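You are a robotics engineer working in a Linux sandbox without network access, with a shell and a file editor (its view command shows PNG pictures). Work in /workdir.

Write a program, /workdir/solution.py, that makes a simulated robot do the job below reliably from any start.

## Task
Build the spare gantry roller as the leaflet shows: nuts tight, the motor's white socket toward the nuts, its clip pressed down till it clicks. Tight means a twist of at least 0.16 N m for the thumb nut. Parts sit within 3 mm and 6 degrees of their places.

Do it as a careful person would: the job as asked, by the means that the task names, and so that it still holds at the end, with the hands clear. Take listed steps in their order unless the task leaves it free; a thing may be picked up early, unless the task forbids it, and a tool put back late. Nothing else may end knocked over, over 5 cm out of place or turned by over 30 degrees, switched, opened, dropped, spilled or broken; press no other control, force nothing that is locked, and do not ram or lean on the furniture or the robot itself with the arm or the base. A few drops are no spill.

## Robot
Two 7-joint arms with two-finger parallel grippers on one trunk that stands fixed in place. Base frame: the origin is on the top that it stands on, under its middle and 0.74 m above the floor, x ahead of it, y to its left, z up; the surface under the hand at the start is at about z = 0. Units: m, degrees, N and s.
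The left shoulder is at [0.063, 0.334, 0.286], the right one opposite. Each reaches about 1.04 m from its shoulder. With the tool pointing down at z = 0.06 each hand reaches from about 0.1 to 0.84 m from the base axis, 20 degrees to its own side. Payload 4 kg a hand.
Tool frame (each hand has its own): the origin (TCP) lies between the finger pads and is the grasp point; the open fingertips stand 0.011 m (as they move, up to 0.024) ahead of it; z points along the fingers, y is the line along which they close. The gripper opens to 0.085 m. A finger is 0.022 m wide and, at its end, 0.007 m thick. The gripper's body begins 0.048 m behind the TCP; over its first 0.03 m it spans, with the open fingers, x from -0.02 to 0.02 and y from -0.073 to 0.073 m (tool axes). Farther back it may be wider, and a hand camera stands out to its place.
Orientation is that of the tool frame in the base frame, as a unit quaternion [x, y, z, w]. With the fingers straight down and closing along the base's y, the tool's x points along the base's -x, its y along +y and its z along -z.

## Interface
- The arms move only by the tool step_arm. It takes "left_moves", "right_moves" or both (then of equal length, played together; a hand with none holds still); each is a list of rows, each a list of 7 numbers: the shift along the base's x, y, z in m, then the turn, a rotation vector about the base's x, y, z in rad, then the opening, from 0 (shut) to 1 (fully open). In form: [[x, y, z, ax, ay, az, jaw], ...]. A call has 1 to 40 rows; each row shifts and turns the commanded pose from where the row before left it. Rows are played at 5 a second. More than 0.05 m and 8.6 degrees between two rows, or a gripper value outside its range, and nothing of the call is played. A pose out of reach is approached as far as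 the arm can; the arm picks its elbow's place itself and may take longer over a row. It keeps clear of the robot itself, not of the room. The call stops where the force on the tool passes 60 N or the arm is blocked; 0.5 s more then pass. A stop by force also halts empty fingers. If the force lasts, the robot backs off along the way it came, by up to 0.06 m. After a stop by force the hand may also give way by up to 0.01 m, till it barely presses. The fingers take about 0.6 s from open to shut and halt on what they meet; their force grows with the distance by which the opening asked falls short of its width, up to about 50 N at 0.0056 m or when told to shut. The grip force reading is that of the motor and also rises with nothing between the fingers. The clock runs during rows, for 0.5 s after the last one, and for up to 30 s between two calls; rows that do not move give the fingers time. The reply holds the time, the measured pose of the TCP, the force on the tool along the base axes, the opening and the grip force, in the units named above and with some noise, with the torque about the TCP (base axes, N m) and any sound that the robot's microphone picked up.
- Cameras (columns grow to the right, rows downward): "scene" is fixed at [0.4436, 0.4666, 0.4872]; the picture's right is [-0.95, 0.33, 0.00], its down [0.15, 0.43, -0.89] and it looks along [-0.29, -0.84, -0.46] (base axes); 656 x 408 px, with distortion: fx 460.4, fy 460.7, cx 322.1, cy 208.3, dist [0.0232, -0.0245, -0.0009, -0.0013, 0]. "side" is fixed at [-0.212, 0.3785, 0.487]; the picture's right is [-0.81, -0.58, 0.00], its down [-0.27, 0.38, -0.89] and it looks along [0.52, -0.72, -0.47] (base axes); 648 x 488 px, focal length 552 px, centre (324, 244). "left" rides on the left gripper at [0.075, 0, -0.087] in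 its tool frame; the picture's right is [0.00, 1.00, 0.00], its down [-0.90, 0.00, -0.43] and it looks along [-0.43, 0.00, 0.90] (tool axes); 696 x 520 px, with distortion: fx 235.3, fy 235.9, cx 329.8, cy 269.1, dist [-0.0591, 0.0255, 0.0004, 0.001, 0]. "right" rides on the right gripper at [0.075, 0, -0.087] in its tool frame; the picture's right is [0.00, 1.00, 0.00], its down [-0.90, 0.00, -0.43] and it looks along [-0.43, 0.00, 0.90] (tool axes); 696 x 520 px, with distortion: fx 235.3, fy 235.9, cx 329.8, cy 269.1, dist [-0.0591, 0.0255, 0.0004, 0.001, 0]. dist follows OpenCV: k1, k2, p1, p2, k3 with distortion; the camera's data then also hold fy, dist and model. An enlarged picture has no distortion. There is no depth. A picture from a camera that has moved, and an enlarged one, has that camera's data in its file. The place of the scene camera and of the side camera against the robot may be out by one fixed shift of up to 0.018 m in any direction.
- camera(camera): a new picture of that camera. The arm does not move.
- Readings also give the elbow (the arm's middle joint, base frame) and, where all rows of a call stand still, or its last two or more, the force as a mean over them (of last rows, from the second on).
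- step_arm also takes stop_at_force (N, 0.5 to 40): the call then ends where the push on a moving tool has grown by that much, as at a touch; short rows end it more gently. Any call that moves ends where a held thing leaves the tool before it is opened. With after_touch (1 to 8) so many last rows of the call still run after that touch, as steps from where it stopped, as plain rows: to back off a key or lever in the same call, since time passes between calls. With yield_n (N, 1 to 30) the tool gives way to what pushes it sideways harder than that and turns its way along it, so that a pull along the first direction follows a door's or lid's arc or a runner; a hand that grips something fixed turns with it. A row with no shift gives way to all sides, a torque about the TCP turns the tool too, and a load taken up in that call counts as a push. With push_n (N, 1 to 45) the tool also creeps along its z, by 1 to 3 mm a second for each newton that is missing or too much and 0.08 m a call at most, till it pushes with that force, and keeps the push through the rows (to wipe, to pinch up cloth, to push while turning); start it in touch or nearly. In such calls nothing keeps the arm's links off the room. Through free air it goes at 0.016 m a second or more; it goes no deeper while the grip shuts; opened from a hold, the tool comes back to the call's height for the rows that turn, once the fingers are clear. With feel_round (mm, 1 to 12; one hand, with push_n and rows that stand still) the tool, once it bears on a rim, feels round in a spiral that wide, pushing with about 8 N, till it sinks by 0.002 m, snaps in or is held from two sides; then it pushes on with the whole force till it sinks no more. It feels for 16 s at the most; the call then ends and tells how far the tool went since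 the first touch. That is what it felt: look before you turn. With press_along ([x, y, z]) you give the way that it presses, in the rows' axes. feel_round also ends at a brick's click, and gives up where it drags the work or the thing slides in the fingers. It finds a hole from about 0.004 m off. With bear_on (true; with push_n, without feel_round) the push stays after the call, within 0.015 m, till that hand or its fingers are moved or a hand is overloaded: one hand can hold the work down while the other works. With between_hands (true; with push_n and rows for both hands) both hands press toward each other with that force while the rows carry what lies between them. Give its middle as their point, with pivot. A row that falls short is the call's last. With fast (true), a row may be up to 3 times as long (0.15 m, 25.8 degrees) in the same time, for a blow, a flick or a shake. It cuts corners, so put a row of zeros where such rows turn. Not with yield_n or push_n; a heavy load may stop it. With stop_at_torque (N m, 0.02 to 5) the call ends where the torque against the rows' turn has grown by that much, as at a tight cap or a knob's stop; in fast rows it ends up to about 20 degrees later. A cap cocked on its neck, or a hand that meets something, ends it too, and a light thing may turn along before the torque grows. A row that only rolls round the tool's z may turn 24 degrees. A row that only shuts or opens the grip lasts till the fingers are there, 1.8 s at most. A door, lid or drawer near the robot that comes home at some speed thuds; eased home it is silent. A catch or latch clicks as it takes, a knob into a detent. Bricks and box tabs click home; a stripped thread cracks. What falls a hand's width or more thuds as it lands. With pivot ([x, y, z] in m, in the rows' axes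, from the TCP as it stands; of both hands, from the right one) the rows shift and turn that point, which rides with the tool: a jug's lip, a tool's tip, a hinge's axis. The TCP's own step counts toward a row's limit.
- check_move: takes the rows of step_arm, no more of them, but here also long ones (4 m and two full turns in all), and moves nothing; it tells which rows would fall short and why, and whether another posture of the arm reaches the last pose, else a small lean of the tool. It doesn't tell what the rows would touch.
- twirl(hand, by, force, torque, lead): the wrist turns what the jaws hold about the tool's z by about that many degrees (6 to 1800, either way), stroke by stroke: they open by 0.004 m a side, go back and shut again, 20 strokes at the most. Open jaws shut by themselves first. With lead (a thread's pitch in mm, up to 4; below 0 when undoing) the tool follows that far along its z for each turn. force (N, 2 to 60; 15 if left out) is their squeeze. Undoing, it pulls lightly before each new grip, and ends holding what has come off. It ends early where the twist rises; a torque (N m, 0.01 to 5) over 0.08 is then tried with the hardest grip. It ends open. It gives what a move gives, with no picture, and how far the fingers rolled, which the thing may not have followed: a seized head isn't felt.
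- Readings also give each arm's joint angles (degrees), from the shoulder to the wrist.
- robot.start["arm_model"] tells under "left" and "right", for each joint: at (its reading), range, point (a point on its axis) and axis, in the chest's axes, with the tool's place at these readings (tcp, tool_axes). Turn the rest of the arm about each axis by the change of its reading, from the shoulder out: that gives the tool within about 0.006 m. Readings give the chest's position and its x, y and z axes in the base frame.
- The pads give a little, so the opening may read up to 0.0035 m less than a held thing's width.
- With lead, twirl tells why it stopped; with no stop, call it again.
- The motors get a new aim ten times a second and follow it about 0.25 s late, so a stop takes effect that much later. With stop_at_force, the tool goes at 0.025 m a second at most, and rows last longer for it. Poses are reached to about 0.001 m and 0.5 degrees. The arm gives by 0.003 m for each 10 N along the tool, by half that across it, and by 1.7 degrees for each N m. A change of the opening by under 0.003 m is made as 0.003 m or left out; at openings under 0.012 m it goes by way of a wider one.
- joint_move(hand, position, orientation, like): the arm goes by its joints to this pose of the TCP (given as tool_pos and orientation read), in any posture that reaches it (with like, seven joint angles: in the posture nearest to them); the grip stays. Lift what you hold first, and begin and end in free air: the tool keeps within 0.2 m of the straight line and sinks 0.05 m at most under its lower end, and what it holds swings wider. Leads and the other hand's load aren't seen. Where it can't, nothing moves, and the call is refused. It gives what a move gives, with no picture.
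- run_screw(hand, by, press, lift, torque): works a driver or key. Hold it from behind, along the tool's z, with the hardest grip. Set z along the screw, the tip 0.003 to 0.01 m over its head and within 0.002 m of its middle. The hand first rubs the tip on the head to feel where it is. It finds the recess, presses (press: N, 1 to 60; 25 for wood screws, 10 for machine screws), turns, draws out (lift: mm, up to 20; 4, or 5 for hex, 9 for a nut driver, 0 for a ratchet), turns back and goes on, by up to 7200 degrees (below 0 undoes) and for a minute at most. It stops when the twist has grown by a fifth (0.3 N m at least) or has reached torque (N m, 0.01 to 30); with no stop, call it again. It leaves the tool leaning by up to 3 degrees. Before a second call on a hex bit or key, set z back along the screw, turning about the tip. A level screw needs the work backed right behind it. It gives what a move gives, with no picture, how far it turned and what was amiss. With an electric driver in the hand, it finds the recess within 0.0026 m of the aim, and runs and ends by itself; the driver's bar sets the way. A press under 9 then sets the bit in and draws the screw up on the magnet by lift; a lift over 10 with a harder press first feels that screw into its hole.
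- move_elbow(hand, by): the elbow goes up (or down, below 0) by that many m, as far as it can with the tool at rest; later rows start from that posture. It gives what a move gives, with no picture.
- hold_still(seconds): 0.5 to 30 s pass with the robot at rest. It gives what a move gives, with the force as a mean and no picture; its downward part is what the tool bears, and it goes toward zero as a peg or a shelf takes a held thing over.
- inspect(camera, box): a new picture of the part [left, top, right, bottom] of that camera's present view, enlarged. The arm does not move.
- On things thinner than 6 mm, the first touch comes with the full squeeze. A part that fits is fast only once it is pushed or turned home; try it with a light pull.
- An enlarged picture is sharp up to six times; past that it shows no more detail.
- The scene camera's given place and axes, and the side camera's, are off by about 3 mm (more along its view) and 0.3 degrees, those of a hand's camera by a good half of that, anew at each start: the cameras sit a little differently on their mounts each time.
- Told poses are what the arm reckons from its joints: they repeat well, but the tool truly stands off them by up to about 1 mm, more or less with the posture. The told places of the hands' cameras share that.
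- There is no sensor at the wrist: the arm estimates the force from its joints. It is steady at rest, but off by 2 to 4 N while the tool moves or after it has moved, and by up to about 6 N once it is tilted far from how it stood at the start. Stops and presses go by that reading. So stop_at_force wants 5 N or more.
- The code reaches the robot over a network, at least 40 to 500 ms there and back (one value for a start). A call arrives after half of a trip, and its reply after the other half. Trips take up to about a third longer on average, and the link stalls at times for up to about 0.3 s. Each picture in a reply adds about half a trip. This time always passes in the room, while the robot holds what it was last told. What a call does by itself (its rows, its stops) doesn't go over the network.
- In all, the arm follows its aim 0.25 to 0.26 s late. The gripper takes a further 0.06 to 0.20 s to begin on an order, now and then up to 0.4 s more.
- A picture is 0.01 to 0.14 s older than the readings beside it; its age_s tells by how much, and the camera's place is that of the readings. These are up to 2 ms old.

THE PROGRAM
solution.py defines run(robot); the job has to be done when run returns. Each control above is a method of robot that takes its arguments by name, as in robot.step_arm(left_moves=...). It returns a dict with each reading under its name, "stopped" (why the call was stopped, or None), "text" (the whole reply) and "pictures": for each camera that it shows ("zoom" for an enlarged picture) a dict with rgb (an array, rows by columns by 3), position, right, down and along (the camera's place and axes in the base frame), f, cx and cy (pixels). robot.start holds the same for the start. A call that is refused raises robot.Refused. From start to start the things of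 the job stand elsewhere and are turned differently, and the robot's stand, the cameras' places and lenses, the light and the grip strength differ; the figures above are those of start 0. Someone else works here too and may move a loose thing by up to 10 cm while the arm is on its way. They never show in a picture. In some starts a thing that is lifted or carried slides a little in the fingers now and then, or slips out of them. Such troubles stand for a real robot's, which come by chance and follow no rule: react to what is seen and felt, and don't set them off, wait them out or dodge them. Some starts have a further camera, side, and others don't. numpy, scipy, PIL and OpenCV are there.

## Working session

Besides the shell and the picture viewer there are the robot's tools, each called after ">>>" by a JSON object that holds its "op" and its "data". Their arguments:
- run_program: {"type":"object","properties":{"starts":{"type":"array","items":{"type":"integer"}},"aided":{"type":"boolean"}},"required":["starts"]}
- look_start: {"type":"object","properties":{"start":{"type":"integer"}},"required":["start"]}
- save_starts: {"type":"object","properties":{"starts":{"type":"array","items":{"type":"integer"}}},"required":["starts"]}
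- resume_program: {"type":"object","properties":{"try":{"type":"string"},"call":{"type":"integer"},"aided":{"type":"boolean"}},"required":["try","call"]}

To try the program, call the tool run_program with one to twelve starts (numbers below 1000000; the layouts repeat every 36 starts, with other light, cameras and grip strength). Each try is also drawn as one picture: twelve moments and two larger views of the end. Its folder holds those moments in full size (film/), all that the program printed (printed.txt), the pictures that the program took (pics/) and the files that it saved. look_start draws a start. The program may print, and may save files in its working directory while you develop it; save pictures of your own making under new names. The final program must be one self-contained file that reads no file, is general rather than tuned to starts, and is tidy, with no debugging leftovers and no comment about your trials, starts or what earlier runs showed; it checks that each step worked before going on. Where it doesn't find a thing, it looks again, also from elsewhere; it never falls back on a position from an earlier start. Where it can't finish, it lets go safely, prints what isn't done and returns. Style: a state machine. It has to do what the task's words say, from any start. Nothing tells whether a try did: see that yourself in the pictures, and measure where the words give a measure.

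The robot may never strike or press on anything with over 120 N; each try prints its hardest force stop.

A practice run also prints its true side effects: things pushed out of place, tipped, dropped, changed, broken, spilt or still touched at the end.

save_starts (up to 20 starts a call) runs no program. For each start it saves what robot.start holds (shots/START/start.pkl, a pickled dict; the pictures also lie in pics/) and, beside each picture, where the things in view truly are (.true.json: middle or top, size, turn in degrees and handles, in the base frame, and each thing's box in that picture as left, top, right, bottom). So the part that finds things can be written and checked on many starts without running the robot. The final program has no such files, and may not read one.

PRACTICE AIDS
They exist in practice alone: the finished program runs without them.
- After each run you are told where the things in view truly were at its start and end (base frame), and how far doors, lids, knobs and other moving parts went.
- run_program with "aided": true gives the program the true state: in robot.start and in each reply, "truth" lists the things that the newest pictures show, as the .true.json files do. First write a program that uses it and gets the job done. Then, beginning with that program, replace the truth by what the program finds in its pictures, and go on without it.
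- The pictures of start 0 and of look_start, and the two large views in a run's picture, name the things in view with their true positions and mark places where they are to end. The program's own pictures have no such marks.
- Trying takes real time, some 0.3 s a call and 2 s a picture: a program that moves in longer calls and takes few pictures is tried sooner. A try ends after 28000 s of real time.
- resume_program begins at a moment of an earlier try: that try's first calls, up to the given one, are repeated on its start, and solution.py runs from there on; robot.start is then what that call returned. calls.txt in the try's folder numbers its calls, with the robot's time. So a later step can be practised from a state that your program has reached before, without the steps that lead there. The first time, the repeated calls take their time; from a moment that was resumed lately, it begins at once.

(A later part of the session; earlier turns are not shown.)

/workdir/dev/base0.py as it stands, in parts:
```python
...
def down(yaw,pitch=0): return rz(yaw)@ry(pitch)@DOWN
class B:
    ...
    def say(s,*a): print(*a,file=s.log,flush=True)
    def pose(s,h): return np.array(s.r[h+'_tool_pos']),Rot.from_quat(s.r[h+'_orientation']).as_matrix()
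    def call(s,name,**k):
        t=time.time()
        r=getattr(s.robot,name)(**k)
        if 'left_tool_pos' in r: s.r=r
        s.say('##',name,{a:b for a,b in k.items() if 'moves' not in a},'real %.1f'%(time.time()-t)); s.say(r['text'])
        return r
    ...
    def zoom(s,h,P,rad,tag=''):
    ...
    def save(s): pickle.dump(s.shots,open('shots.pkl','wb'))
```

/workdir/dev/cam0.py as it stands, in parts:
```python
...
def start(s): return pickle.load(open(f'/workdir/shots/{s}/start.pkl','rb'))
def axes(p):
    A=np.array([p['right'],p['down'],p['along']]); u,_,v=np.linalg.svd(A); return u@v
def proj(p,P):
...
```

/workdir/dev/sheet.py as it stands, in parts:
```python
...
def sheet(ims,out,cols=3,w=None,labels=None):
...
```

View /workdir/view/a.png

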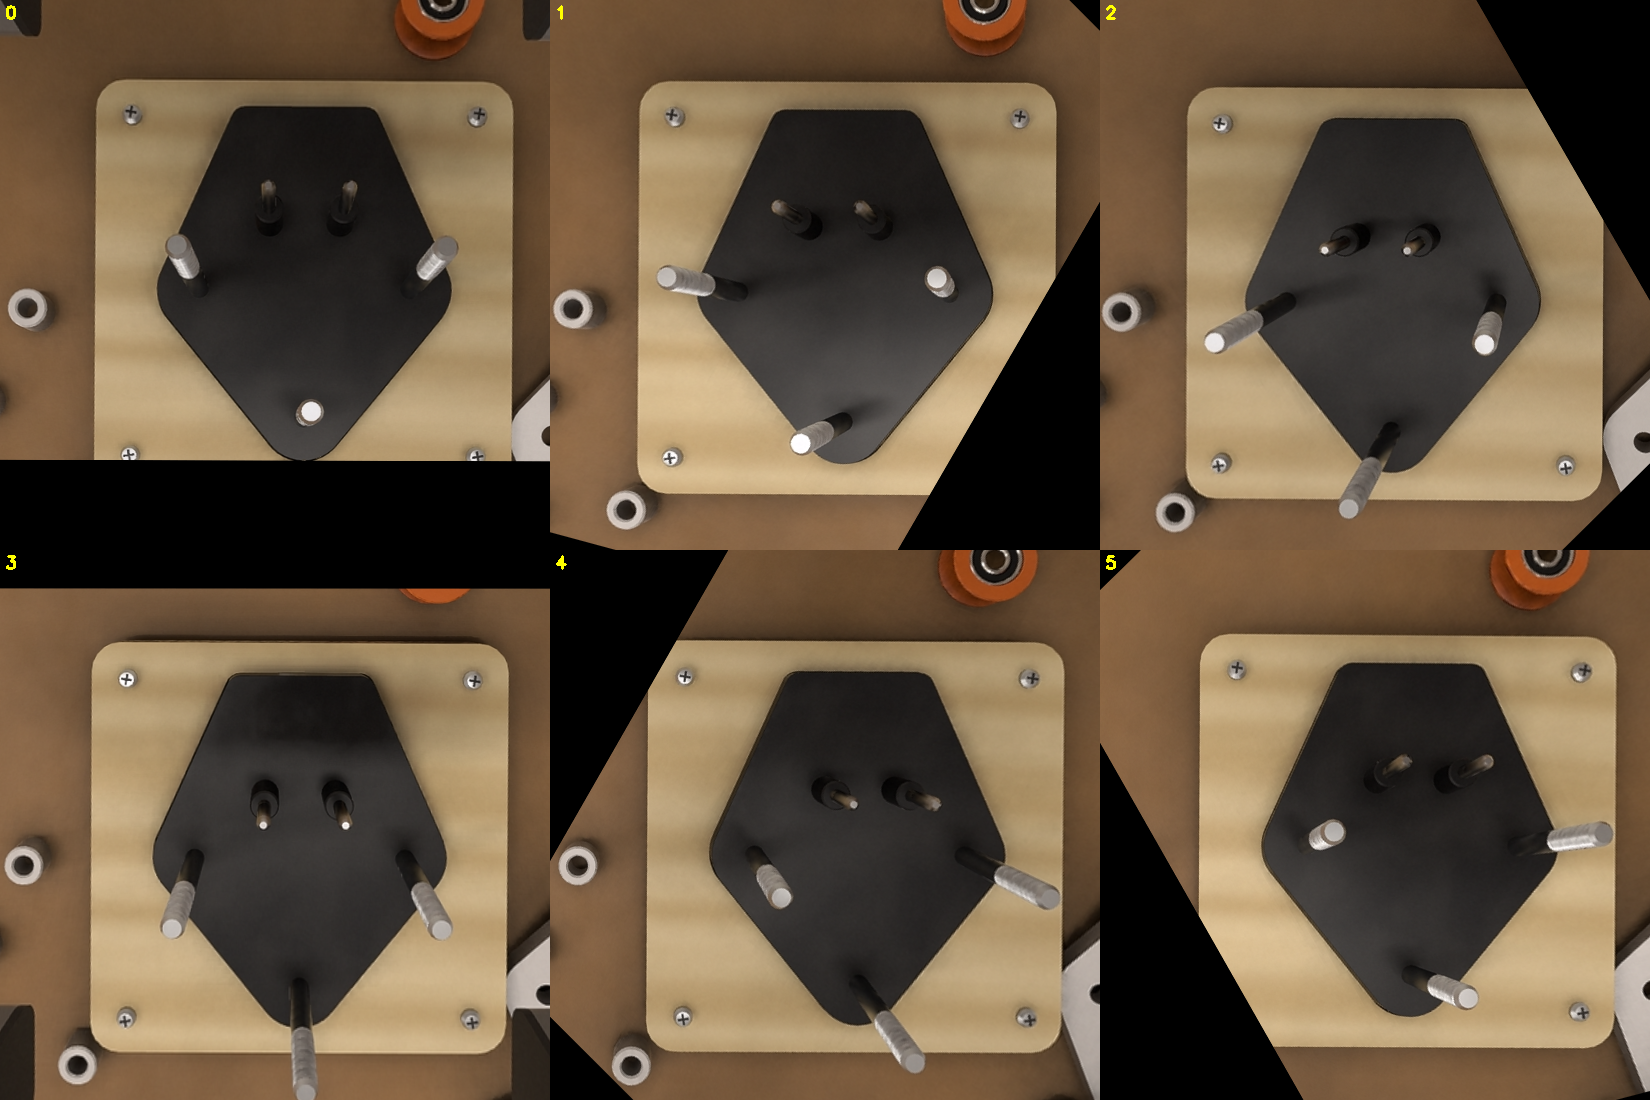

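```bash
cd /workdir; cat > dev/k1.py <<'E'
import sys; sys.path.insert(0,'dev')
from cam0 import *
from scipy.spatial.transform import Rotation as Rot
np.set_printoptions(precision=4, suppress=True, linewidth=200)
for s in (0,7,3):
  for h in ('left','right'):
    m=start(s)['arm_model'][h]
    P=np.array(m['point']+[m['tcp']]); A=np.array(m['axis']); T=np.array(m['tool_axes']).T
    for j in range(7):
        R=Rot.from_rotvec(A[j]/np.linalg.norm(A[j])*np.radians(-m['at'][j])).as_matrix()
        P[j+1:]=(P[j+1:]-P[j])@R.T+P[j]; A[j+1:]=A[j+1:]@R.T; T=R@T
    print(s,h,P.ravel()); print(A.round(2).ravel(),T.round(3).ravel())
E
python3 dev/k1.py
```

```text
0 left [ 0.06    0.33   -0.1283  0.06    0.3354  0.      0.06    0.3418  0.2104  0.06    0.3353  0.4208  0.06    0.329   0.6291  0.06    0.3288  0.7351  0.0601  0.3286  0.9025  0.06    0.3286  1.0446]
[ 0.  0. -1. -0.  1.  0.  0. -0.  1.  0.  1.  0.  0. -0.  1. -0.  1.  0. -0. -0.  1.] [-1.  0. -0. -0. -1. -0. -0. -0.  1.]
0 right [ 0.06   -0.33   -0.1283  0.06   -0.3354 -0.      0.0599 -0.3417  0.2104  0.0599 -0.3354  0.4208  0.06   -0.329   0.6293  0.06   -0.3288  0.7352  0.06   -0.3287  0.9026  0.0601 -0.3286  1.0447]
[ 0.  0.  1.  0.  1.  0.  0. -0. -1.  0.  1.  0.  0.  0. -1.  0.  1.  0.  0.  0. -1.] [-1. -0. -0.  0. -1. -0. -0. -0.  1.]
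7 left [ 0.06    0.33   -0.1283  0.06    0.3354  0.      0.0599  0.3418  0.2105  0.0599  0.3354  0.4208  0.0599  0.329   0.6293  0.0599  0.3288  0.7352  0.0599  0.3287  0.9027  0.0599  0.3287  1.0447]
[ 0.  0. -1. -0.  1.  0. -0.  0.  1.  0.  1.  0. -0. -0.  1.  0.  1.  0. -0. -0.  1.] [-1. -0. -0.  0. -1. -0. -0. -0.  1.]
7 right [ 0.06   -0.33   -0.1283  0.06   -0.3353  0.      0.06   -0.3418  0.2104  0.06   -0.3353  0.4207  0.0599 -0.329   0.6292  0.0599 -0.3288  0.7351  0.0598 -0.3286  0.9026  0.0599 -0.3286  1.0446]
[ 0.  0.  1. -0.  1.  0.  0.  0. -1. -0.  1.  0. -0.  0. -1. -0.  1.  0. -0.  0. -1.] [-1.  0.  0. -0. -1. -0.  0. -0.  1.]
3 left [ 0.06    0.33   -0.1283  0.06    0.3354  0.      0.0599  0.3418  0.2105  0.06    0.3354  0.4208  0.06    0.329   0.6292  0.06    0.3289  0.7351  0.0599  0.3287  0.9025  0.06    0.3288  1.0446]
[ 0.  0. -1. -0.  1.  0. -0. -0.  1. -0.  1. -0. -0. -0.  1.  0.  1. -0. -0.  0.  1.] [-1. -0. -0.  0. -1.  0. -0.  0.  1.]
3 right [ 0.06   -0.33   -0.1283  0.06   -0.3354  0.      0.0601 -0.3417  0.2104  0.0602 -0.3354  0.4207  0.0601 -0.3291  0.6292  0.0602 -0.3288  0.735   0.0602 -0.3287  0.9024  0.0603 -0.3286  1.0445]
[ 0.  0.  1. -0.  1.  0. -0.  0. -1.  0.  1.  0. -0.  0. -1.  0.  1.  0. -0. -0. -1.] [-1. -0.  0.  0. -1.  0.  0.  0.  1.]
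```

```bash
cd /workdir; cat > dev/kin0.py <<'E'
def turns(axis, angles):
    k=np.array([[0,-axis[2],axis[1]],[axis[2],0,-axis[0]],[-axis[1],axis[0],0]])
    a=np.asarray(angles)[...,None,None]
    return np.eye(3)+np.sin(a)*k+(1-np.cos(a))*(k@k)
class Chain:
    def __init__(s,model,chest):
        P=np.array(model['point']+[model['tcp']])+chest; A=np.array(model['axis'],float); T=np.array(model['tool_axes']).T
        for j in range(7):
            R=turns(A[j]/np.linalg.norm(A[j]),np.radians(-model['at'][j]))
            P[j+1:]=(P[j+1:]-P[j])@R.T+P[j]; A[j+1:]=A[j+1:]@R.T; T=R@T
        s.P=P; s.A=A.round(); s.T=T.round(); s.sign=s.A.sum(1); s.lim=np.array(model['range'])
        s.l1=P[3,2]-P[1,2]; s.l2=P[5,2]-P[3,2]; s.l3=P[7,2]-P[5,2]; s.S=np.array([*P[0,:2],P[1,2]])
    def fk(s,q):
        q=np.radians(np.atleast_2d(q)); R=np.eye(3)[None]; p=np.tile(s.P[0],(len(q),1)); pts=[p]; ax=[]
        for j in range(7):
            R=R@turns(s.A[j],q[:,j]); ax.append(R@s.A[j]); p=p+R@(s.P[j+1]-s.P[j]); pts.append(p)
        return np.stack(pts,1),R@s.T,np.stack(ax,1)
    def refine(s,q,p,R,n=4):
        for _ in range(n):
            pts,Rt,ax=s.fk(q)
            e=np.c_[p-pts[:,7],Rot.from_matrix(R@Rt.transpose(0,2,1)).as_rotvec()]
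            J=np.concatenate([np.cross(ax,pts[:,7:]-pts[:,:7]),ax],2)
            q=q+np.degrees(J@np.linalg.solve(J.transpose(0,2,1)@J+1e-5*np.eye(6),e[...,None]))[...,0]
        return q,np.linalg.norm(e[:,:3],axis=1)
    def postures(s,p,R,swivel=np.arange(-60,61,10.)):
        W=p-R[:,2]*s.l3; d=np.linalg.norm(W-s.S); u=(W-s.S)/d
        if not abs(s.l1-s.l2)<d<s.l1+s.l2-0.01: return np.zeros((0,7))
        a=(s.l1**2-s.l2**2+d*d)/(2*d); h=np.sqrt(s.l1**2-a*a)
        side=np.cross([0,0,1],u); side/=np.linalg.norm(side); up=np.cross(u,side)
        w=np.radians(swivel)[:,None]
        E=a*u+h*(np.cos(w)*up+np.sin(w)*side); F=W-s.S-E
        Z,Y=np.array([0,0,1.]),np.array([0,1.,0]); out=[]
        for flip in (1,-1):
            t1=np.arctan2(flip*E[:,1],flip*E[:,0]); t2=flip*np.arccos(E[:,2]/s.l1)
            M=turns(Z,t1)@turns(Y,t2); f=np.einsum('nji,nj->ni',M,F)
            t3=np.arctan2(f[:,1],f[:,0]); t4=np.arccos(np.clip(f[:,2]/s.l2,-1,1))
            M=(M@turns(Z,t3)@turns(Y,t4)).transpose(0,2,1)@R@s.T.T
            for wf in (1,-1):
                out.append(np.c_[t1,t2,t3,t4,np.arctan2(wf*M[:,1,2],wf*M[:,0,2]),wf*np.arccos(np.clip(M[:,2,2],-1,1)),np.arctan2(wf*M[:,2,1],-wf*M[:,2,0])])
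        q,e=s.refine(np.degrees(np.vstack(out))*s.sign,p,R)
        q=(q+180)%360-180
        return q[(e<1e-3)&(s.slack(q)>0)]
    def slack(s,q): return np.minimum(q-s.lim[:,0],s.lim[:,1]-q).min(-1)
def jm(b,h,p,R):
    c=Chain(b.robot.start['arm_model'][h],np.array(b.robot.start['chest position']))
    Q=c.postures(p,R); q0=np.array(b.r[h+'_joint angles'])
    cost=np.abs(Q-q0).sum(1)*0.0005-c.fk(Q)[0][:,3,2]*2+0.02*np.maximum(0,25-c.slack(Q))+(Q[:,5]<0)*0.3+(Q[:,1]<0)*0.1
    q=Q[cost.argmin()]; t=b.r['time_s']
    try:
        r=b.call('joint_move',hand=h,position=list(map(float,p)),orientation=list(map(float,Rot.from_matrix(R).as_quat())),like=list(map(float,q)))
    except b.robot.Refused as e:
        b.say('JM refused',q,e); return False
    p1,R1=b.pose(h)
    b.say('JM',q.round(),np.array(r[h+'_joint angles']).round(),'dt %.1f'%(r['time_s']-t),(p1-p)*1000,np.degrees(Rot.from_matrix(R1@R.T).as_rotvec()).round(2),r['stopped'])
    return True
E
cat dev/base0.py dev/kin0.py > solution.py; cat >> solution.py <<'E'
def run(robot):
    b=B(robot)
    J=np.array([0.284,-0.03,0.04])
    jm(b,'right',np.array([0.35,-0.48,0.3]),down(180))
    for h in ('left','right'):
      for yaw,pitch,off in ((180,0,(0,0,.15)),(180,0,(0,0,.10)),(180,0,(0,0,.22)),(180,0,(-.08,0,.15)),(180,0,(0,.08,.15)),(180,0,(0,-.08,.15)),(120,0,(0,0,.15)),(60,0,(0,0,.15)),(0,0,(0,0,.15)),(240,0,(0,0,.15)),(300,0,(0,0,.15)),(270,-30,(0,0.06,.11)),(90,-30,(0,-0.06,.11)),(90,25,(0,0.03,.13))):
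        p=np.array([J[0],J[1],0])+off
        if not jm(b,h,p,down(yaw,pitch)): continue
        b.call('hold_still',seconds=0.6); b.say('  held',(b.pose(h)[0]-p)*1000)
        b.zoom(h,J,0.09,'jig')
        if pitch==0 and yaw in(180,60) and off[2]==.15 and off[0]==0 and off[1]==0:
            b.shots.append(dict(b.call('camera',camera=h)['pictures'][h],tag='full',hand=h,tool=b.pose(h)))
      if h=='left': jm(b,'left',np.array([0.35,0.45,0.3]),down(180))
    jm(b,'right',np.array([0.3,-0.3,0.2]),down(180))
    for name,P,rad,z in (('plate',[0.218,-0.173,0.021],0.085,0.1),('motor',[0.272,-0.372,0.024],0.05,0.1),('clip',[0.392,-0.222,0.01],0.05,0.08)):
        P=np.array(P)
        for yaw in (90,180,270,0):
            if not jm(b,'right',np.array([P[0],P[1],z+0.02]),down(yaw)): continue
            b.call('hold_still',seconds=0.6)
            b.zoom('right',P,rad,name)
    b.save()
E
python3 - <<'E'
import sys; sys.path.insert(0,'dev')
exec(open('dev/base0.py').read()); exec(open('dev/kin0.py').read())
from cam0 import *
d=start(7)
for h in ('left','right'):
    c=Chain(d['arm_model'][h],np.array(d['chest position']))
    pts,R,_=c.fk(d[h+'_joint angles']); print(pts[0,7],d[h+'_tool_pos'],pts[0,3],d[h+'_elbow'])
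    t=time.time(); Q=c.postures(np.array([0.284,-0.03,0.15]),down(180)); print(time.time()-t,len(Q)); print(Q[:13:3].round())
E
```

```text
[0.4332 0.1531 0.3298] [0.4333, 0.1534, 0.3295] [0.1893 0.3459 0.6861] [0.189, 0.346, 0.6861]
0.007474660873413086 48
[[ 105.   52.   85.  106.  -54.   76.   -5.]
 [  94.   34.   54.  106.  -32.   57.  -26.]
 [  58.   26.    0.  104.   -0.   49.  -58.]
 [  24.   37.  -52.  103.   34.   57.  -90.]
 [  14.   55.  -82.  103.   57.   76. -110.]]
[ 0.4964 -0.2225  0.3073] [0.4962, -0.2224, 0.3074] [ 0.2567 -0.4245  0.6457] [0.257, -0.4242, 0.6458]
0.00286865234375 39
[[   5.   53.  -86.  112.   56.   74. -110.]
 [  13.   33.  -58.  112.   35.   54.  -89.]
 [  53.   21.    0.  114.   -0.   46.  -53.]
 [  96.   30.   61.  115.  -33.   54.  -18.]
 [ 106.   50.   90.  115.  -53.   74.    4.]]
```

>>> {"op": "run_program", "data": {"starts": [7]}}

```text
start 7: the program ran to its end; ended at 291 s after 127 calls; force stops 0; side effects: none; picture: runs/005_start7/film.png
truly, at the start (base frame, m): spacer middle [0.43, 0.179, 0.005], turned 158.0 degrees; spacer middle [0.187, 0.11, 0.005], turned 46.0 degrees; grooved wheel middle [0.4, -0.086, 0.007], turned -49.0 degrees; spacer middle [0.236, 0.104, 0.005], turned 83.0 degrees; spacer middle [0.332, 0.25, 0.005], turned -99.0 degrees; grooved wheel middle [0.265, 0.265, 0.007], turned 51.0 degrees; spacer middle [0.192, 0.061, 0.005], turned -88.0 degrees; spacer middle [0.274, 0.083, 0.005], turned -126.0 degrees; grooved wheel middle [0.323, 0.158, 0.007], turned -81.0 degrees; belt idler middle [0.36, 0.296, 0.006], turned -125.0 degrees; belt idler middle [0.154, 0.286, 0.006], turned -124.0 degrees; motor plate middle [0.218, -0.173, 0.021], turned 87.0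 degrees; stepper motor middle [0.272, -0.372, 0.024], turned 127.0 degrees; thumb nut middle [0.158, -0.123, 0.009], turned -136.0 degrees; thumb nut middle [0.097, -0.18, 0.009], turned 177.0 degrees; thumb nut middle [0.221, -0.419, 0.009], turned 81.0 degrees
truly, at the end (base frame, m): spacer middle [0.43, 0.179, 0.005], turned 158.0 degrees; spacer middle [0.187, 0.11, 0.005], turned 46.0 degrees; grooved wheel middle [0.4, -0.086, 0.007], turned -49.0 degrees; spacer middle [0.236, 0.104, 0.005], turned 83.0 degrees; spacer middle [0.332, 0.25, 0.005], turned -99.0 degrees; grooved wheel middle [0.265, 0.265, 0.007], turned 51.0 degrees; spacer middle [0.192, 0.061, 0.005], turned -88.0 degrees; spacer middle [0.274, 0.083, 0.005], turned -126.0 degrees; grooved wheel middle [0.323, 0.158, 0.007], turned -81.0 degrees; belt idler middle [0.36, 0.296, 0.006], turned -125.0 degrees; belt idler middle [0.154, 0.286, 0.006], turned -124.0 degrees; motor plate middle [0.218, -0.173, 0.021], turned 87.0 degrees; stepper motor middle [0.272, -0.372, 0.024], turned 127.0 degrees; thumb nut middle [0.158, -0.123, 0.009], turned -136.0 degrees; thumb nut middle [0.097, -0.18, 0.009], turned 177.0 degrees; thumb nut middle [0.221, -0.419, 0.009], turned 81.0 degrees
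```

```bash
cd /workdir; L=$(ls -d runs/* | tail -1); echo $L; grep -E "JM|held|leant|stop" $L/log.txt | cut -c1-220 | head -90; grep -A22 -m1 joint_move $L/log.txt | grep -v "^left_\|^right_"
```

```text
runs/005_start7
JM [-27.   4.   0. 104.  -0.  72.  28.] [-31.   4.  -4. 104.   1.  72.  27.] dt 6.5 [-0.1  0.1 -0.4] [-0.23  0.23 -0.11] None
JM [ 44.  28. -20. 104.  12.  50. -70.] [ 44.  28. -19. 104.  11.  50. -68.] dt 11.5 [-0.1  0.3 -0.2] [-0.23  0.23 -0.34] None
  held [-0.1  0.2 -0.1]
JM [ 45.  33. -18. 107.  14.  42. -72.] [ 46.  32. -17. 108.  13.  42. -71.] dt 1.8 [-0.1  0.5 -0.4] [-0.11 -0.11  0.23] None
  held [ 0.2  0.  -0.2]
JM [ 41.  23. -24.  97.  10.  62. -68.] [ 42.  22. -22.  98.   9.  62. -67.] dt 2.1 [ 0.  -0.1  0.7] [-0.23 -0.23  0.23] None
  held [ 0.  -0.3  0.4]
JM [ 51.  24. -23. 111.  13.  48. -81.] [ 52.  24. -22. 111.  12.  47. -80.] dt 1.8 [ 0.4  0.2 -0.3] [-0.11 -0.23  0.23] None
  held [ 0.4  0.2 -0.3]
JM [ 31.  22. -26. 116.  13.  46. -65.] [ 33.  21. -23. 116.  11.  45. -63.] dt 2.0 [-0.2  0.7 -0.1] [-0.23 -0.11  0.23] None
  held [-0.2 -0.1 -0.3]
JM [ 52.  35. -17.  90.  11.  57. -72.] [ 53.  35. -16.  90.  11.  57. -72.] dt 2.3 [-0.2  0.2  0.1] [ 0.11 -0.    0.23] None
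  held [-0.1  0.1  0.3]
JM [ 44.  28. -20. 104.  12.  50. -10.] [ 43.  28. -21. 104.  13.  50. -10.] dt 4.3 [ 0.1 -0.1 -0.1] [-0.11 -0.2  -0.16] None
  held [0.  0.  0.1]
JM [ 44.  28. -20. 104.  12.  50.  50.] [ 42.  28. -22. 104.  14.  50.  49.] dt 4.1 [-0.2 -0.3  0. ] [-0.14 -0.21 -0.1 ] None
  held [-0.2 -0.3  0.1]
JM [ 44.  28. -20. 104.  12.  50. 110.] [ 44.  28. -20. 104.  12.  50. 110.] dt 4.5 [-0.3 -0.3  0. ] [-0.23  0.    0.  ] None
  held [-0.3 -0.3  0. ]
JM [  44.   28.  -20.  104.   12.   50. -130.] [  44.   28.  -20.  104.   12.   50. -130.] dt 13.3 [ 0.1 -0.1 -0.1] [-0.2  -0.11 -0.25] None
  held [ 0.  -0.1 -0.2]
JM [  94.   34.   54.  106.  -32.   57. -146.] [  94.   34.   53.  106.  -32.   57. -146.] dt 4.4 [-0.4 -0.1 -0.3] [-0.1   0.06 -0.26] None
  held [-0.2  0.  -0.2]
JM [ 51.  23.  24. 139. -86.  35. -40.] [ 50.  23.  22. 138. -86.  34. -40.] dt 6.4 [ 0.  -0.2 -0.2] [ 0.1  -0.1  -0.06] None
  held [-0.1 -0.3 -0.3]
JM [74. 55. 12. 65.  2. 88. 25.] [74. 54. 12. 65.  2. 88. 25.] dt 5.6 [ 0.1 -0.2  0. ] [-0.08 -0.23 -0.06] None
  held [ 0.1 -0.1 -0.2]
JM [  7.  27. -45. 129.   7.  13.  37.] [  7.  27. -45. 129.   7.  13.  37.] dt 4.9 [ 0.1 -0.2 -0.4] [-0.16  0.19  0.12] None
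  held [ 0.  -0.3 -0.5]
JM [-23.   2.   0. 106.  -0.  72.  23.] [-26.   2.  -4. 106.   0.  72.  23.] dt 4.1 [ 0.1 -0.3  0.1] [ 0.23 -0.23 -0.23] None
JM [ 53.  21.   0. 114.  -0.  46. -53.] [ 52.  21.  -1. 113.   1.  46. -54.] dt 4.9 [-0.2  0.2 -0.1] [-0.23  0.23  0.  ] None
  held [0.1 0.  0. ]
JM [ 53.  27.  -0. 117.   0.  36. -53.] [ 52.  27.  -1. 117.   1.  37. -54.] dt 1.9 [ 0.1 -0.3  0.1] [-0.34  0.23  0.  ] None
  held [0.  0.  0.5]
JM [ 53.  15.   0. 107.  -0.  59. -53.] [ 52.  15.  -2. 107.   0.  59. -54.] dt 2.2 [-0.2  0.3  0.1] [ 0.    0.   -0.11] None
  held [-0.2  0.2 -0.4]
JM [ 64.  16.   0. 121.  -0.  43. -64.] [ 63.  16.  -2. 121.   1.  43. -65.] dt 2.0 [-0.2  0.  -0.6] [-0.11  0.    0.  ] None
  held [ 0.2  0.  -0.3]
JM [ 59.  28.   0. 101.  -0.  51. -59.] [ 59.  28.  -1. 101.   0.  51. -60.] dt 2.3 [ 0.1 -0.1 -0.3] [-0.11  0.11 -0.11] None
  held [ 0.2 -0.2  0.1]
JM [ 44.  14.   0. 124.  -0.  42. -44.] [ 44.  14.   0. 124.  -0.  42. -44.] dt 2.1 [-0.3 -1.2  0. ] [ 0.    0.11 -0.11] None
  held [-0.2 -0.7 -0.2]
JM [  53.   21.    0.  114.   -0.   46. -113.] [  54.   21.    1.  113.   -0.   46. -113.] dt 4.7 [-0.4  0.3  0.3] [-0.16 -0.04  0.1 ] None
  held [-0.4  0.1  0.5]
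JM [  86.   25.   45.  115.  -23.   50. -149.] [  86.   25.   44.  115.  -23.   49. -149.] dt 3.1 [-0.2  0.  -0.1] [-0.1  -0.06 -0.1 ] None
  held [-0.2  0.2 -0.1]
JM [ 72.  22.  25. 114. -12.  47. 140.] [ 68.  21.  20. 114. -10.  46. 137.] dt 15.8 [ 0.  -0.3 -0.3] [ 0.   -0.11 -0.11] None
  held [-0.1 -0.2 -0.3]
JM [ 72.  22.  25. 114. -12.  47.  20.] [ 72.  22.  26. 114. -13.  47.  21.] dt 7.1 [ 0.  -0.1  0. ] [0.14 0.21 0.1 ] None
  held [0.  0.  0.1]
JM [ 72.  22.  25. 114. -12.  47.  80.] [ 71.  21.  23. 114. -11.  46.  79.] dt 4.1 [ 0.3 -0.3 -0.4] [ 0.1  -0.06  0.1 ] None
  held [ 0.3 -0.3 -0.4]
JM [74. 48. 13. 80.  4. 80. 26.] [73. 48. 11. 80.  5. 80. 25.] dt 3.8 [-0.3  0.4  0. ] [-0.16 -0.16  0.04] None
  held [-0.2  0.3  0.1]
JM [ 21.  21.   0. 143. -80.  28. -34.] [ 21.  21.   0. 142. -80.  29. -35.] dt 5.5 [ 0.3 -0.1  0.1] [-0.    0.16  0.04] None
  held [0.2 0.1 0. ]
JM [  73.   40.   15.   90.    3.   73. -151.] [  74.   40.   16.   90.    2.   73. -150.] dt 7.0 [-0.3  0.1 -0.3] [ 0.27  0.2  -0.21] None
  held [-0.3  0.  -0.2]
JM [-69.   7. -80. 128.   8.  51. -16.] [-68.   5. -77. 128.   6.  51. -13.] dt 8.1 [ 0.   0.1 -0.1] [ 0.23  0.11 -0.23] None
JM [   7.   13.  -44.  140.   18.   32. -155.] [   8.   13.  -42.  140.   17.   31. -154.] dt 7.9 [-0.2 -0.2 -0.3] [-0.08 -0.08  0.32] None
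JM [  7.  13. -44. 140.  18.  32. -65.] [  7.  14. -44. 140.  18.  32. -65.] dt 5.6 [ 0.2 -0.1 -0.1] [-0.11  0.    0.11] None
JM [  7.  13. -44. 140.  18.  32.  25.] [  6.  14. -44. 140.  18.  32.  25.] dt 5.6 [-0.2  0.1 -0.3] [-0.08  0.08  0.16] None
JM [  7.  13. -44. 140.  18.  32. 115.] [  7.  13. -44. 140.  18.  31. 115.] dt 5.6 [-0.1  0.2 -0.5] [ 0.11  0.   -0.23] None
JM [-51.  13. -46. 141.  18.  31. -99.] [-47.  12. -40. 141.  15.  31. -96.] dt 11.7 [ 0.3 -0.2 -0.3] [-0.   -0.16  0.08] None
JM [-51.  13. -46. 141.  18.  31.  -9.] [-51.  13. -45. 141.  18.  31.  -9.] dt 5.6 [0.2 0.2 0.1] [-0.11  0.11  0.  ] None
JM [-51.  13. -46. 141.  18.  31.  81.] [-52.  13. -47. 141.  19.  31.  80.] dt 5.5 [ 0.2 -0.3 -0.2] [-0.08 -0.08 -0.16] None
JM [-51.  13. -46. 141.  18.  31. 171.] [-53.  13. -47. 141.  18.  31. 171.] dt 5.6 [ 0.2 -0.3 -0.4] [0.23 0.   0.11] None
JM [   1.   26.  -22.  121.   17.   36. -125.] [   2.   26.  -21.  121.   16.   35. -124.] dt 15.8 [-0.3 -0.1 -0.2] [ 0.08 -0.08  0.16] None
JM [  1.  26. -22. 121.  17.  36. -35.] [  1.  26. -22. 121.  16.  36. -35.] dt 5.8 [ 0.2  0.2 -0.1] [ 0.    0.11 -0.23] None
JM [  1.  26. -22. 121.  17.  36.  55.] [  0.  26. -23. 121.  18.  36.  54.] dt 5.6 [-0.3  0.2 -0.3] [-0.08  0.08  0.16] None
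JM [  1.  26. -22. 121.  17.  36. 145.] [  1.  26. -22. 121.  16.  35. 145.] dt 5.6 [-0.2  0.2  0.1] [ 0.23  0.   -0.11] None
## joint_move {'hand': 'right', 'position': [0.35, -0.48, 0.3], 'orientation': [1.0, -6.123233995736766e-17, 0.0, 0.0], 'like': [-27.462600374669876, 3.7233353458863405, 0.10571634452918488, 104.12506084727522, -0.007212198345001752, 72.15161025927841, 27.5703041131801]} real 4.2
time_s: 6.5
chest position: [-0.0001, -0.0001, 0.2859]
chest axes: [[1.0, 0.0, 0.0], [0.0, 1.0, 0.0], [0.0, 0.0, 1.0]]
JM [-27.   4.   0. 104.  -0.  72.  28.] [-31.   4.  -4. 104.   1.  72.  27.] dt 6.5 [-0.1  0.1 -0.4] [-0.23  0.23 -0.11] None
## joint_move {'hand': 'left', 'position': [0.284, -0.03, 0.15], 'orientation': [1.0, -6.123233995736766e-17, 0.0, 0.0], 'like': [43.50249318842617, 27.882497473506447, -20.38193740677721, 103.88617641020403, 12.207219845353052, 50.379385925306224, -69.53789799229934]} real 7.3
time_s: 18.0
```

```bash
cd /workdir; cat > dev/ba.py <<'E'
import sys; sys.path.insert(0,'dev')
from cam0 import *; from sheet import *
from scipy.optimize import least_squares
from scipy.spatial.transform import Rotation as Rot
np.set_printoptions(precision=4, suppress=True, linewidth=200)
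def rpoly(corners,radii,n=10,m=4):
    """rounded convex polygon ccw; returns pts, outward normals"""
    C=np.array(corners,float); N=len(C); arcs=[]
    for i in range(N):
        a=C[i]-C[i-1]; b=C[(i+1)%N]-C[i]; a/=np.linalg.norm(a); b/=np.linalg.norm(b)
        na=np.array([a[1],-a[0]]); nb=np.array([b[1],-b[0]]); r=radii[i]
        c=C[i]-r*(na+nb)/(1+na@nb)
        t0=np.arctan2(na[1],na[0]); dt=np.arctan2(na[0]*nb[1]-na[1]*nb[0],na@nb)
        arcs.append((c,r,t0,dt,na,nb))
    P=[];O=[]
    for i in range(N):
        c,r,t0,dt,na,nb=arcs[i]; t=t0+dt*(np.arange(m)+.5)/m; o=np.c_[np.cos(t),np.sin(t)]
        P.append(c+r*o);O.append(o)
        c2,r2=arcs[(i+1)%N][:2]; f=((np.arange(n)+.5)/n)[:,None]
        P.append((c+r*nb)*(1-f)+(c2+r2*nb)*f); O.append(np.tile(nb,(n,1)))
    return np.vstack(P),np.vstack(O)
def lift(P,z): return np.c_[P,np.broadcast_to(z,len(P))]
def circ(c,r,z,n=24):
    t=np.arange(n)*2*np.pi/n; o=np.c_[np.cos(t),np.sin(t)]; return lift(np.array(c)+r*o,z),lift(np.c_[-o[:,1],o[:,0]],0)
def tang(O): return lift(np.c_[-O[:,1],O[:,0]],0)
def edges(p,P,T,reach,minst=2):
    if 'g' not in p: p['g']=cv2.GaussianBlur(np.sqrt(p['rgb'].astype(np.float32))*16,(0,0),0.8)
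    uv=proj(p,P); t=proj(p,P+1e-4*T)-uv; t/=np.linalg.norm(t,axis=1)[:,None]+1e-12; n=np.c_[t[:,1],-t[:,0]]
    s=np.arange(-reach-1,reach+1.1,0.5)
    prof=0
    for a in(-1.5,0,1.5):
        g=(uv[:,None]+s[None,:,None]*n[:,None]+a*t[:,None]).astype(np.float32)-0.5
        prof=prof+cv2.remap(p['g'],g[...,0],g[...,1],cv2.INTER_LINEAR)/3
    d=np.linalg.norm(prof[:,2:]-prof[:,:-2],axis=2); s=s[1:-1]
    k=d[:,1:-1].argmax(1)+1; i=np.arange(len(P)); a,b,c=d[i,k-1],d[i,k],d[i,k+1]
    off=s[k]+0.25*(a-c)/np.minimum(a-2*b+c,-1e-6)
    H,W=p['rgb'].shape[:2]; ok=(uv[:,0]>reach+2)&(uv[:,0]<W-reach-2)&(uv[:,1]>reach+2)&(uv[:,1]<H-reach-2)&(b>minst)&(b>=a)&(b>=c)
    return uv+off[:,None]*n,n,ok
def draw(p,P,scale=1,col=(0,255,0),im=None):
    if im is None: im=cv2.resize(p['rgb'],None,fx=scale,fy=scale,interpolation=cv2.INTER_CUBIC)
    for u,v in proj(p,P)*scale:
        if 0<=u<im.shape[1] and 0<=v<im.shape[0]: im[int(v),int(u)]=col; cv2.circle(im,(int(u),int(v)),1,col,-1) if scale==1 else None
    return im
def pose(x): return Rot.from_rotvec(x[3:6]).as_matrix(),np.array(x[:3])
def fitall(views,model,par,free,poses,reaches,pprior=None,shared=False,scale=0.5):
    """model(par,camera in body)->P,T,mask ; poses: per view 6-vectors (or one if shared)"""
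    par=dict(par); poses=np.array(poses,float)
    def pts(par,x,v,cam=None):
        R,t=pose(x)
        if cam is None: cam=R.T@(v['position']-t)
        P,T,m=model(par,cam); return P@R.T+t,T@R.T,m,cam
    for reach in reaches:
        M=[]
        for i,v in enumerate(views):
            P,T,m,cam=pts(par,poses[0 if shared else i],v); q,n,ok=edges(v,P,T,reach); M.append((q,n,ok&m,cam))
        def res(z):
            pp=dict(par); pp.update(zip(free,z[:len(free)])); X=z[len(free):].reshape(-1,6); out=[]
            for i,v in enumerate(views):
                q,n,ok,cam=M[i]; P=pts(pp,X[0 if shared else i],v,cam)[0]
                out.append(((proj(v,P[ok])-q[ok])*n[ok]).sum(1))
            if pprior is not None: out.append(pprior(X,pp))
            return np.concatenate(out)
        z0=np.r_[[par[k] for k in free],poses.ravel()]
        sp=None
        r=least_squares(res,z0,loss='cauchy',f_scale=max(scale,reach/5),x_scale='jac',max_nfev=12)
        par.update(zip(free,r.x[:len(free)])); poses=r.x[len(free):].reshape(-1,6)
        print('reach',reach,'n',len(r.fun),'med',np.median(np.abs(r.fun)).round(3),flush=True)
    return par,poses,[(lambda a:a[0][a[2]])(pts(par,poses[0 if shared else i],v)) for i,v in enumerate(views)]
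def show(par): print({k:round(float(v),2) for k,v in par.items()})
E
cat > dev/m2.py <<'E'
from ba import *
S=[s for s in pickle.load(open('runs/005_start7/shots.pkl','rb')) if s['tag']=='jig']
print(len(S))
par=dict(zp=20,zb=13,by=41,ax=50,zt=70,rt=3.2,px=25.5,py=14,zpin=55,rpin=1.4, fx=72,fy=27,sx=0,sy=59.5,nx=-78,rf=5,rs=16,rn=16, b0=-83,b1=83,bw=84,br=12)
def model(p,cam):
    cam=cam*1000
    P,O=rpoly([(p['fx'],p['fy']),(p['sx'],p['sy']),(p['nx'],0),(p['sx'],-p['sy']),(p['fx'],-p['fy'])],[p['rf'],p['rs'],p['rn'],p['rs'],p['rf']],8,3)
    face=((cam[:2]-P)*O).sum(1)>0
    out=[(lift(P,np.where(face,p['zb'],p['zp'])),tang(O))]
    P,O=rpoly([(p['b1'],p['bw']),(p['b0'],p['bw']),(p['b0'],-p['bw']),(p['b1'],-p['bw'])],[p['br']]*4,8,2)
    out.append((lift(P,p['zb']),tang(O)))
    for c in ((0,p['by']),(0,-p['by']),(-p['ax'],0)): out.append(circ(c,p['rt'],p['zt'],12))
    for c in ((p['px'],p['py']),(p['px'],-p['py'])): out.append(circ(c,p['rpin'],p['zpin'],8))
    P=np.vstack([o[0] for o in out])/1000; T=np.vstack([o[1] for o in out]); return P,T,np.ones(len(P),bool)
poses=[[0.2815,-0.03,0.0,0,0,-0.005]]*len(S)
def m0(p,cam):
    P,T,m=model(p,cam); m[55:]=False; return P,T,m
out=[]
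for i,v in enumerate(S):
    import io,contextlib
    with contextlib.redirect_stdout(io.StringIO()):
        out.append(fitall([v],m0,par,[],poses[:1],[25,15,8],pprior=lambda X,p:X[:,3:5].ravel()*2000)[1][0])
poses=np.array(out); print(poses[:4])
pickle.dump(poses,open('dev/jp.pkl','wb'))
sheet([draw(S[i],model(par,S[i]['position']-poses[i][:3])[0]@pose(poses[i])[0].T+poses[i][:3]) for i in (1,11,12,20)],'view/a.png',2)
E
python3 dev/m2.py
```

```text
28
[[ 0.2784 -0.0303  0.0024 -0.     -0.0001 -0.0057]
 [ 0.2783 -0.0302  0.0007 -0.     -0.0001 -0.0053]
 [ 0.2789 -0.0305  0.005   0.     -0.     -0.0044]
 [ 0.2757 -0.0305  0.0022  0.     -0.     -0.0051]]
```

View /workdir/view/a.png

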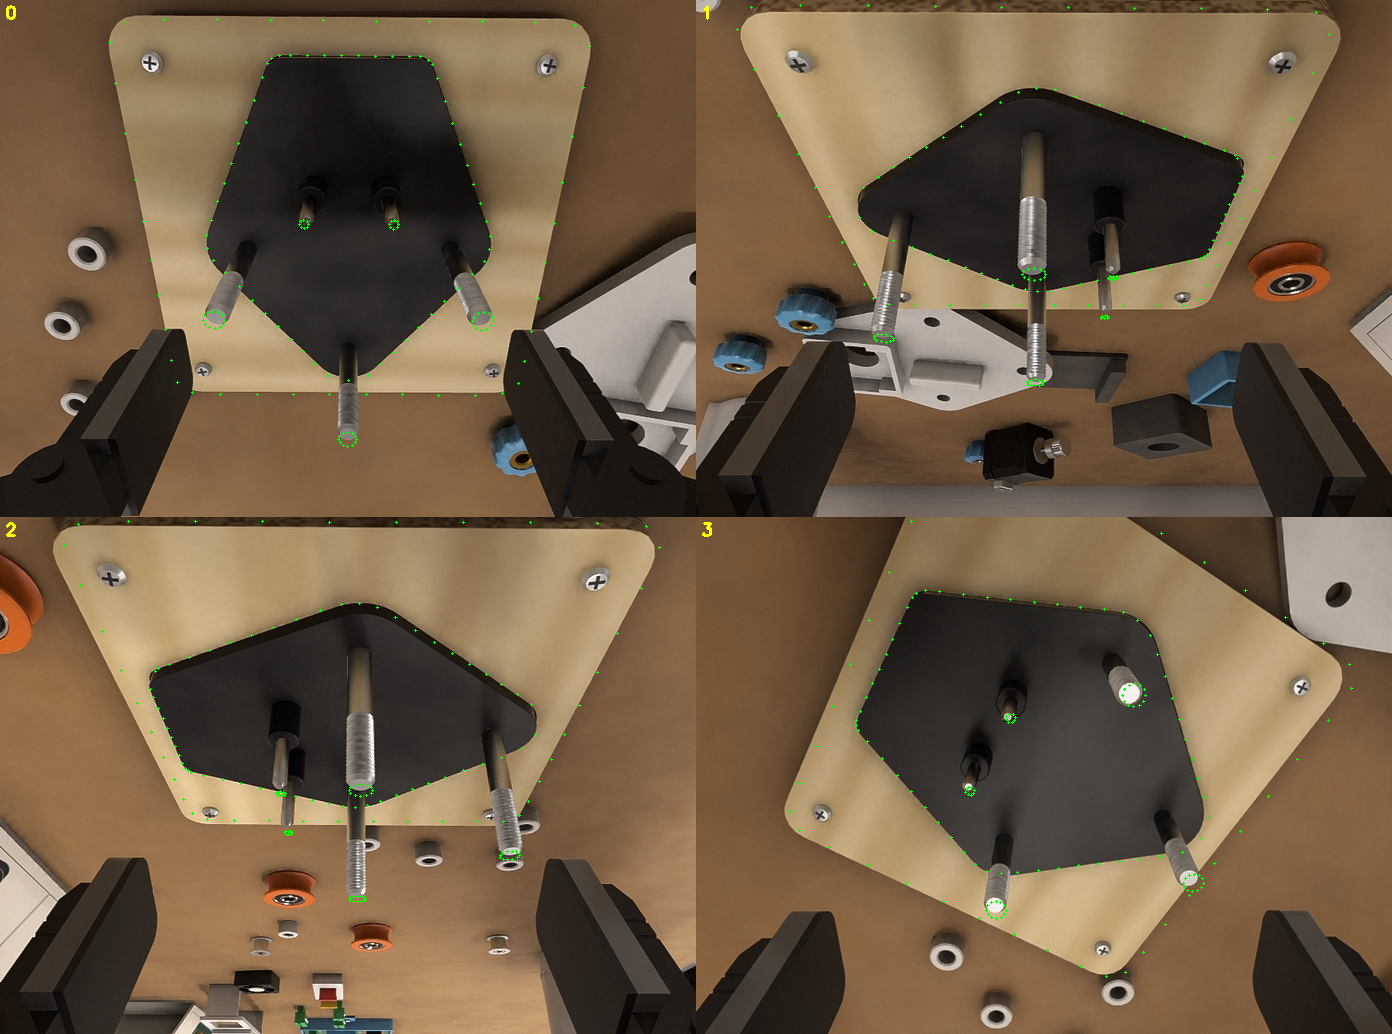

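```bash
cd /workdir; cat >> dev/ba.py <<'E'
def bundle(views,model,par,free,poses,reaches,vprior=None,shared=False,iters=4):
    """GN with per-view poses; vprior(i,x)->residual vector"""
    par=dict(par); poses=np.array(poses,float); nf=len(free); nv=1 if shared else len(views)
    for reach in reaches:
        M=[]
        for i,v in enumerate(views):
            R,t=pose(poses[0 if shared else i]); cam=R.T@(v['position']-t); P,T,m=model(par,cam)
            q,n,ok=edges(v,P@R.T+t,T@R.T,reach); M.append((q,n,ok&m,cam))
        for it in range(iters):
            H=np.zeros((nf+6*nv,)*2); g=np.zeros(nf+6*nv); allr=[]
            for i,v in enumerate(views):
                q,n,ok,cam=M[i]; j=0 if shared else i
                def res(P,x):
                    R,t=pose(x); return ((proj(v,P[ok]@R.T+t)-q[ok])*n[ok]).sum(1)
                P=model(par,cam)[0]; r=res(P,poses[j]); allr.append(r)
                J=[(res(model(dict(par,**{k:par[k]+1e-3}),cam)[0],poses[j])-r)/1e-3 for k in free]
                J+=[(res(P,poses[j]+1e-6*e)-r)/1e-6 for e in np.eye(6)]
                J=np.array(J).T; w=1/(1+(r/max(0.4,reach/5))**2); idx=np.r_[:nf,nf+6*j:nf+6*j+6]
                H[np.ix_(idx,idx)]+=J.T@(J*w[:,None]); g[idx]+=J.T@(w*r)
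                if vprior:
                    r=vprior(j,poses[j]); J=np.array([(vprior(j,poses[j]+1e-6*e)-r)/1e-6 for e in np.eye(6)]).T
                    H[np.ix_(idx[nf:],idx[nf:])]+=J.T@J; g[idx[nf:]]+=J.T@r
            d=-np.linalg.solve(H+1e-2*np.eye(len(H)),g)
            for k,dd in zip(free,d): par[k]+=dd
            poses+=d[nf:].reshape(-1,6)
        r=np.concatenate(allr); print('reach',reach,'n',len(r),'med',np.median(np.abs(r)).round(3),flush=True)
    return par,poses
def overlay(v,model,par,x,scale=1,box=None):
    R,t=pose(x); P,T,m=model(par,R.T@(v['position']-t)); im=draw(v,P[m]@R.T+t,scale)
    return im if box is None else im[int(box[1]*scale):int(box[3]*scale),int(box[0]*scale):int(box[2]*scale)]
E
cat > dev/m3.py <<'E'
from ba import *
S=[s for s in pickle.load(open('runs/005_start7/shots.pkl','rb')) if s['tag']=='jig']
par=dict(zp=20,zb=15,by=41,ax=50,zt=68,rt=3.0,px=25.5,py=14,zpin=53,rpin=1.4, fx=72,fy=27,sx=0,sy=59.5,nx=-78,rf=5,rs=16,rn=16, b0=-81,b1=81,bw=82,br=12,zbb=15,rb=4,rp=2.5,bx=0)
def sides(c,r,zs,cam):
    d=cam[:2]-c; L=np.linalg.norm(d); u=d/L; v=np.array([-u[1],u[0]]); P=[]
    for s in(1,-1): P+= [[*(c+r*(s*v*np.sqrt(1-(r/L)**2)+u*r/L)),z] for z in zs]
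    return np.array(P),np.tile([0,0,1.],(len(P),1))
def model(p,cam):
    cam=cam*1000
    P,O=rpoly([(p['fx'],p['fy']),(p['sx'],p['sy']),(p['nx'],0),(p['sx'],-p['sy']),(p['fx'],-p['fy'])],[p['rf'],p['rs'],p['rn'],p['rs'],p['rf']],8,3)
    face=((cam[:2]-P)*O).sum(1)>0
    out=[(lift(P,np.where(face,p['zbb'],p['zp'])),tang(O))]
    P,O=rpoly([(p['b1'],p['bw']),(p['b0'],p['bw']),(p['b0'],-p['bw']),(p['b1'],-p['bw'])],[p['br']]*4,8,2)
    out.append((lift(P,p['zb']),tang(O)))
    for c in ((p['bx'],p['by']),(p['bx'],-p['by']),(-p['ax'],0)):
        out.append(circ(c,p['rt'],p['zt'],12)); out.append(sides(np.array(c),p['rb'],np.linspace(50,63,5),cam))
    for c in ((p['px'],p['py']),(p['px'],-p['py'])):
        out.append(circ(c,p['rpin'],p['zpin'],8)); out.append(sides(np.array(c),p['rp'],np.linspace(42,48,3),cam))
    P=np.vstack([o[0] for o in out])/1000; T=np.vstack([o[1] for o in out]); return P,T,np.ones(len(P),bool)
if __name__=='__main__':
    poses=pickle.load(open('dev/jp.pkl','rb'))
    free=[k for k in par if k not in('zp','bx','sy')]
    par,poses=bundle(S,model,par,free,poses,[10,6,4,3,2,2],vprior=lambda i,x:x[3:5]*300)
    show(par); pickle.dump((par,poses),open('dev/jp2.pkl','wb'))
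    # hand-eye + scale
    C=[]
    for v,x in zip(S,poses):
        R,t=pose(x); C.append((v,axes(v)@(t-v['position']),axes(v)@R))
    def res(z,k=1):
        out=[]
        for v,t,R in C:
            e=z[6:12] if v['hand']=='left' else z[12:18]; D=Rot.from_rotvec(e[3:]).as_matrix(); A=axes(v).T
            out.append(np.r_[(v['position']+A@(e[:3]+D@t*z[18])-z[:3])*1000,Rot.from_matrix(A@D@R@pose(z)[0].T).as_rotvec()*300])
        return np.array(out).ravel() if k else np.array(out)
    r=least_squares(res,np.r_[0.28,-0.03,0,0,0,0,np.zeros(12),1]); print(r.x*1000); print(res(r.x,0).round(2))
    sheet([overlay(S[i],model,par,poses[i],2,(150,100,550,420)) for i in (1,11,12,20)],'view/a.png',2)
E
python3 dev/m3.py
```

```text
reach 10 n 4913 med 0.372
reach 6 n 5019 med 0.284
reach 4 n 4932 med 0.234
reach 3 n 4908 med 0.207
reach 2 n 4859 med 0.176
reach 2 n 4856 med 0.171
{'zp': 20.0, 'zb': 17.26, 'by': 40.09, 'ax': 49.17, 'zt': 68.44, 'rt': 2.84, 'px': 25.08, 'py': 13.37, 'zpin': 53.29, 'rpin': 1.15, 'fx': 70.51, 'fy': 26.86, 'sx': -2.52, 'sy': 59.5, 'nx': -75.48, 'rf': 6.53, 'rs': 17.24, 'rn': 16.75, 'b0': -77.95, 'b1': 82.41, 'bw': 81.15, 'br': 11.67, 'zbb': 16.89, 'rb': 3.83, 'rp': 2.27, 'bx': 0.0}
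[ 280.8891  -30.1485   -5.4798    0.7128   -0.8033   -1.9611    0.2946   -4.0806   -2.4045   -2.4405    0.4792   -3.1623    0.2648    0.9522    1.1861    1.5069   -0.0918    2.9043 1046.721 ]
[[-0.41 -0.48 -0.15  0.03  0.1   0.  ]
 [-0.31 -0.42 -0.19  0.06  0.06  0.04]
 [-0.08 -0.54  0.02  0.06 -0.22  0.04]
 [-0.34 -0.4  -0.12  0.07  0.12  0.01]
 [-0.4  -0.36 -0.2  -0.01 -0.04  0.03]
 [-0.19 -0.49  0.22  0.27 -0.04 -0.13]
 [-0.15 -0.56  0.22  0.1   0.11 -0.18]
 [-0.21 -0.8   0.31  0.03  0.2   0.13]
 [-0.33 -0.94  0.2   0.08  0.02  0.04]
 [-0.67 -0.29  0.13 -0.03  0.07  0.12]
 [-0.75 -0.48  0.01  0.23  0.08 -0.24]
 [-1.17 -0.36 -0.32 -0.09 -0.   -0.32]
 [-0.22 -0.88 -0.05  0.1  -0.12  0.22]
 [-0.34 -0.33 -0.26 -0.04  0.36  0.04]
 [ 0.55  0.49 -0.29 -0.06  0.02 -0.02]
 [ 0.44  0.49  0.08 -0.03 -0.21  0.18]
 [ 0.57  0.41 -0.21  0.   -0.31  0.02]
 [ 0.23  0.09 -0.35 -0.15  0.37 -0.06]
 [ 0.34  0.35 -0.1  -0.05 -0.13  0.21]
 [ 0.46  0.42 -0.17  0.08 -0.15 -0.16]
 [ 0.36  0.65  0.04  0.14 -0.13 -0.15]
 [ 0.19  0.83  0.23 -0.14  0.13  0.2 ]
 [ 0.61  0.88  0.47 -0.04  0.01 -0.03]
 [ 0.44  0.28 -0.06 -0.25  0.09  0.11]
 [ 0.72  0.7   0.14 -0.1   0.05 -0.22]
 [ 0.6   0.24  0.31 -0.28 -0.28 -0.22]
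 [-0.06  0.95  0.3   0.14 -0.13  0.25]
 [ 0.12  0.54 -0.19 -0.11 -0.03  0.09]]
```

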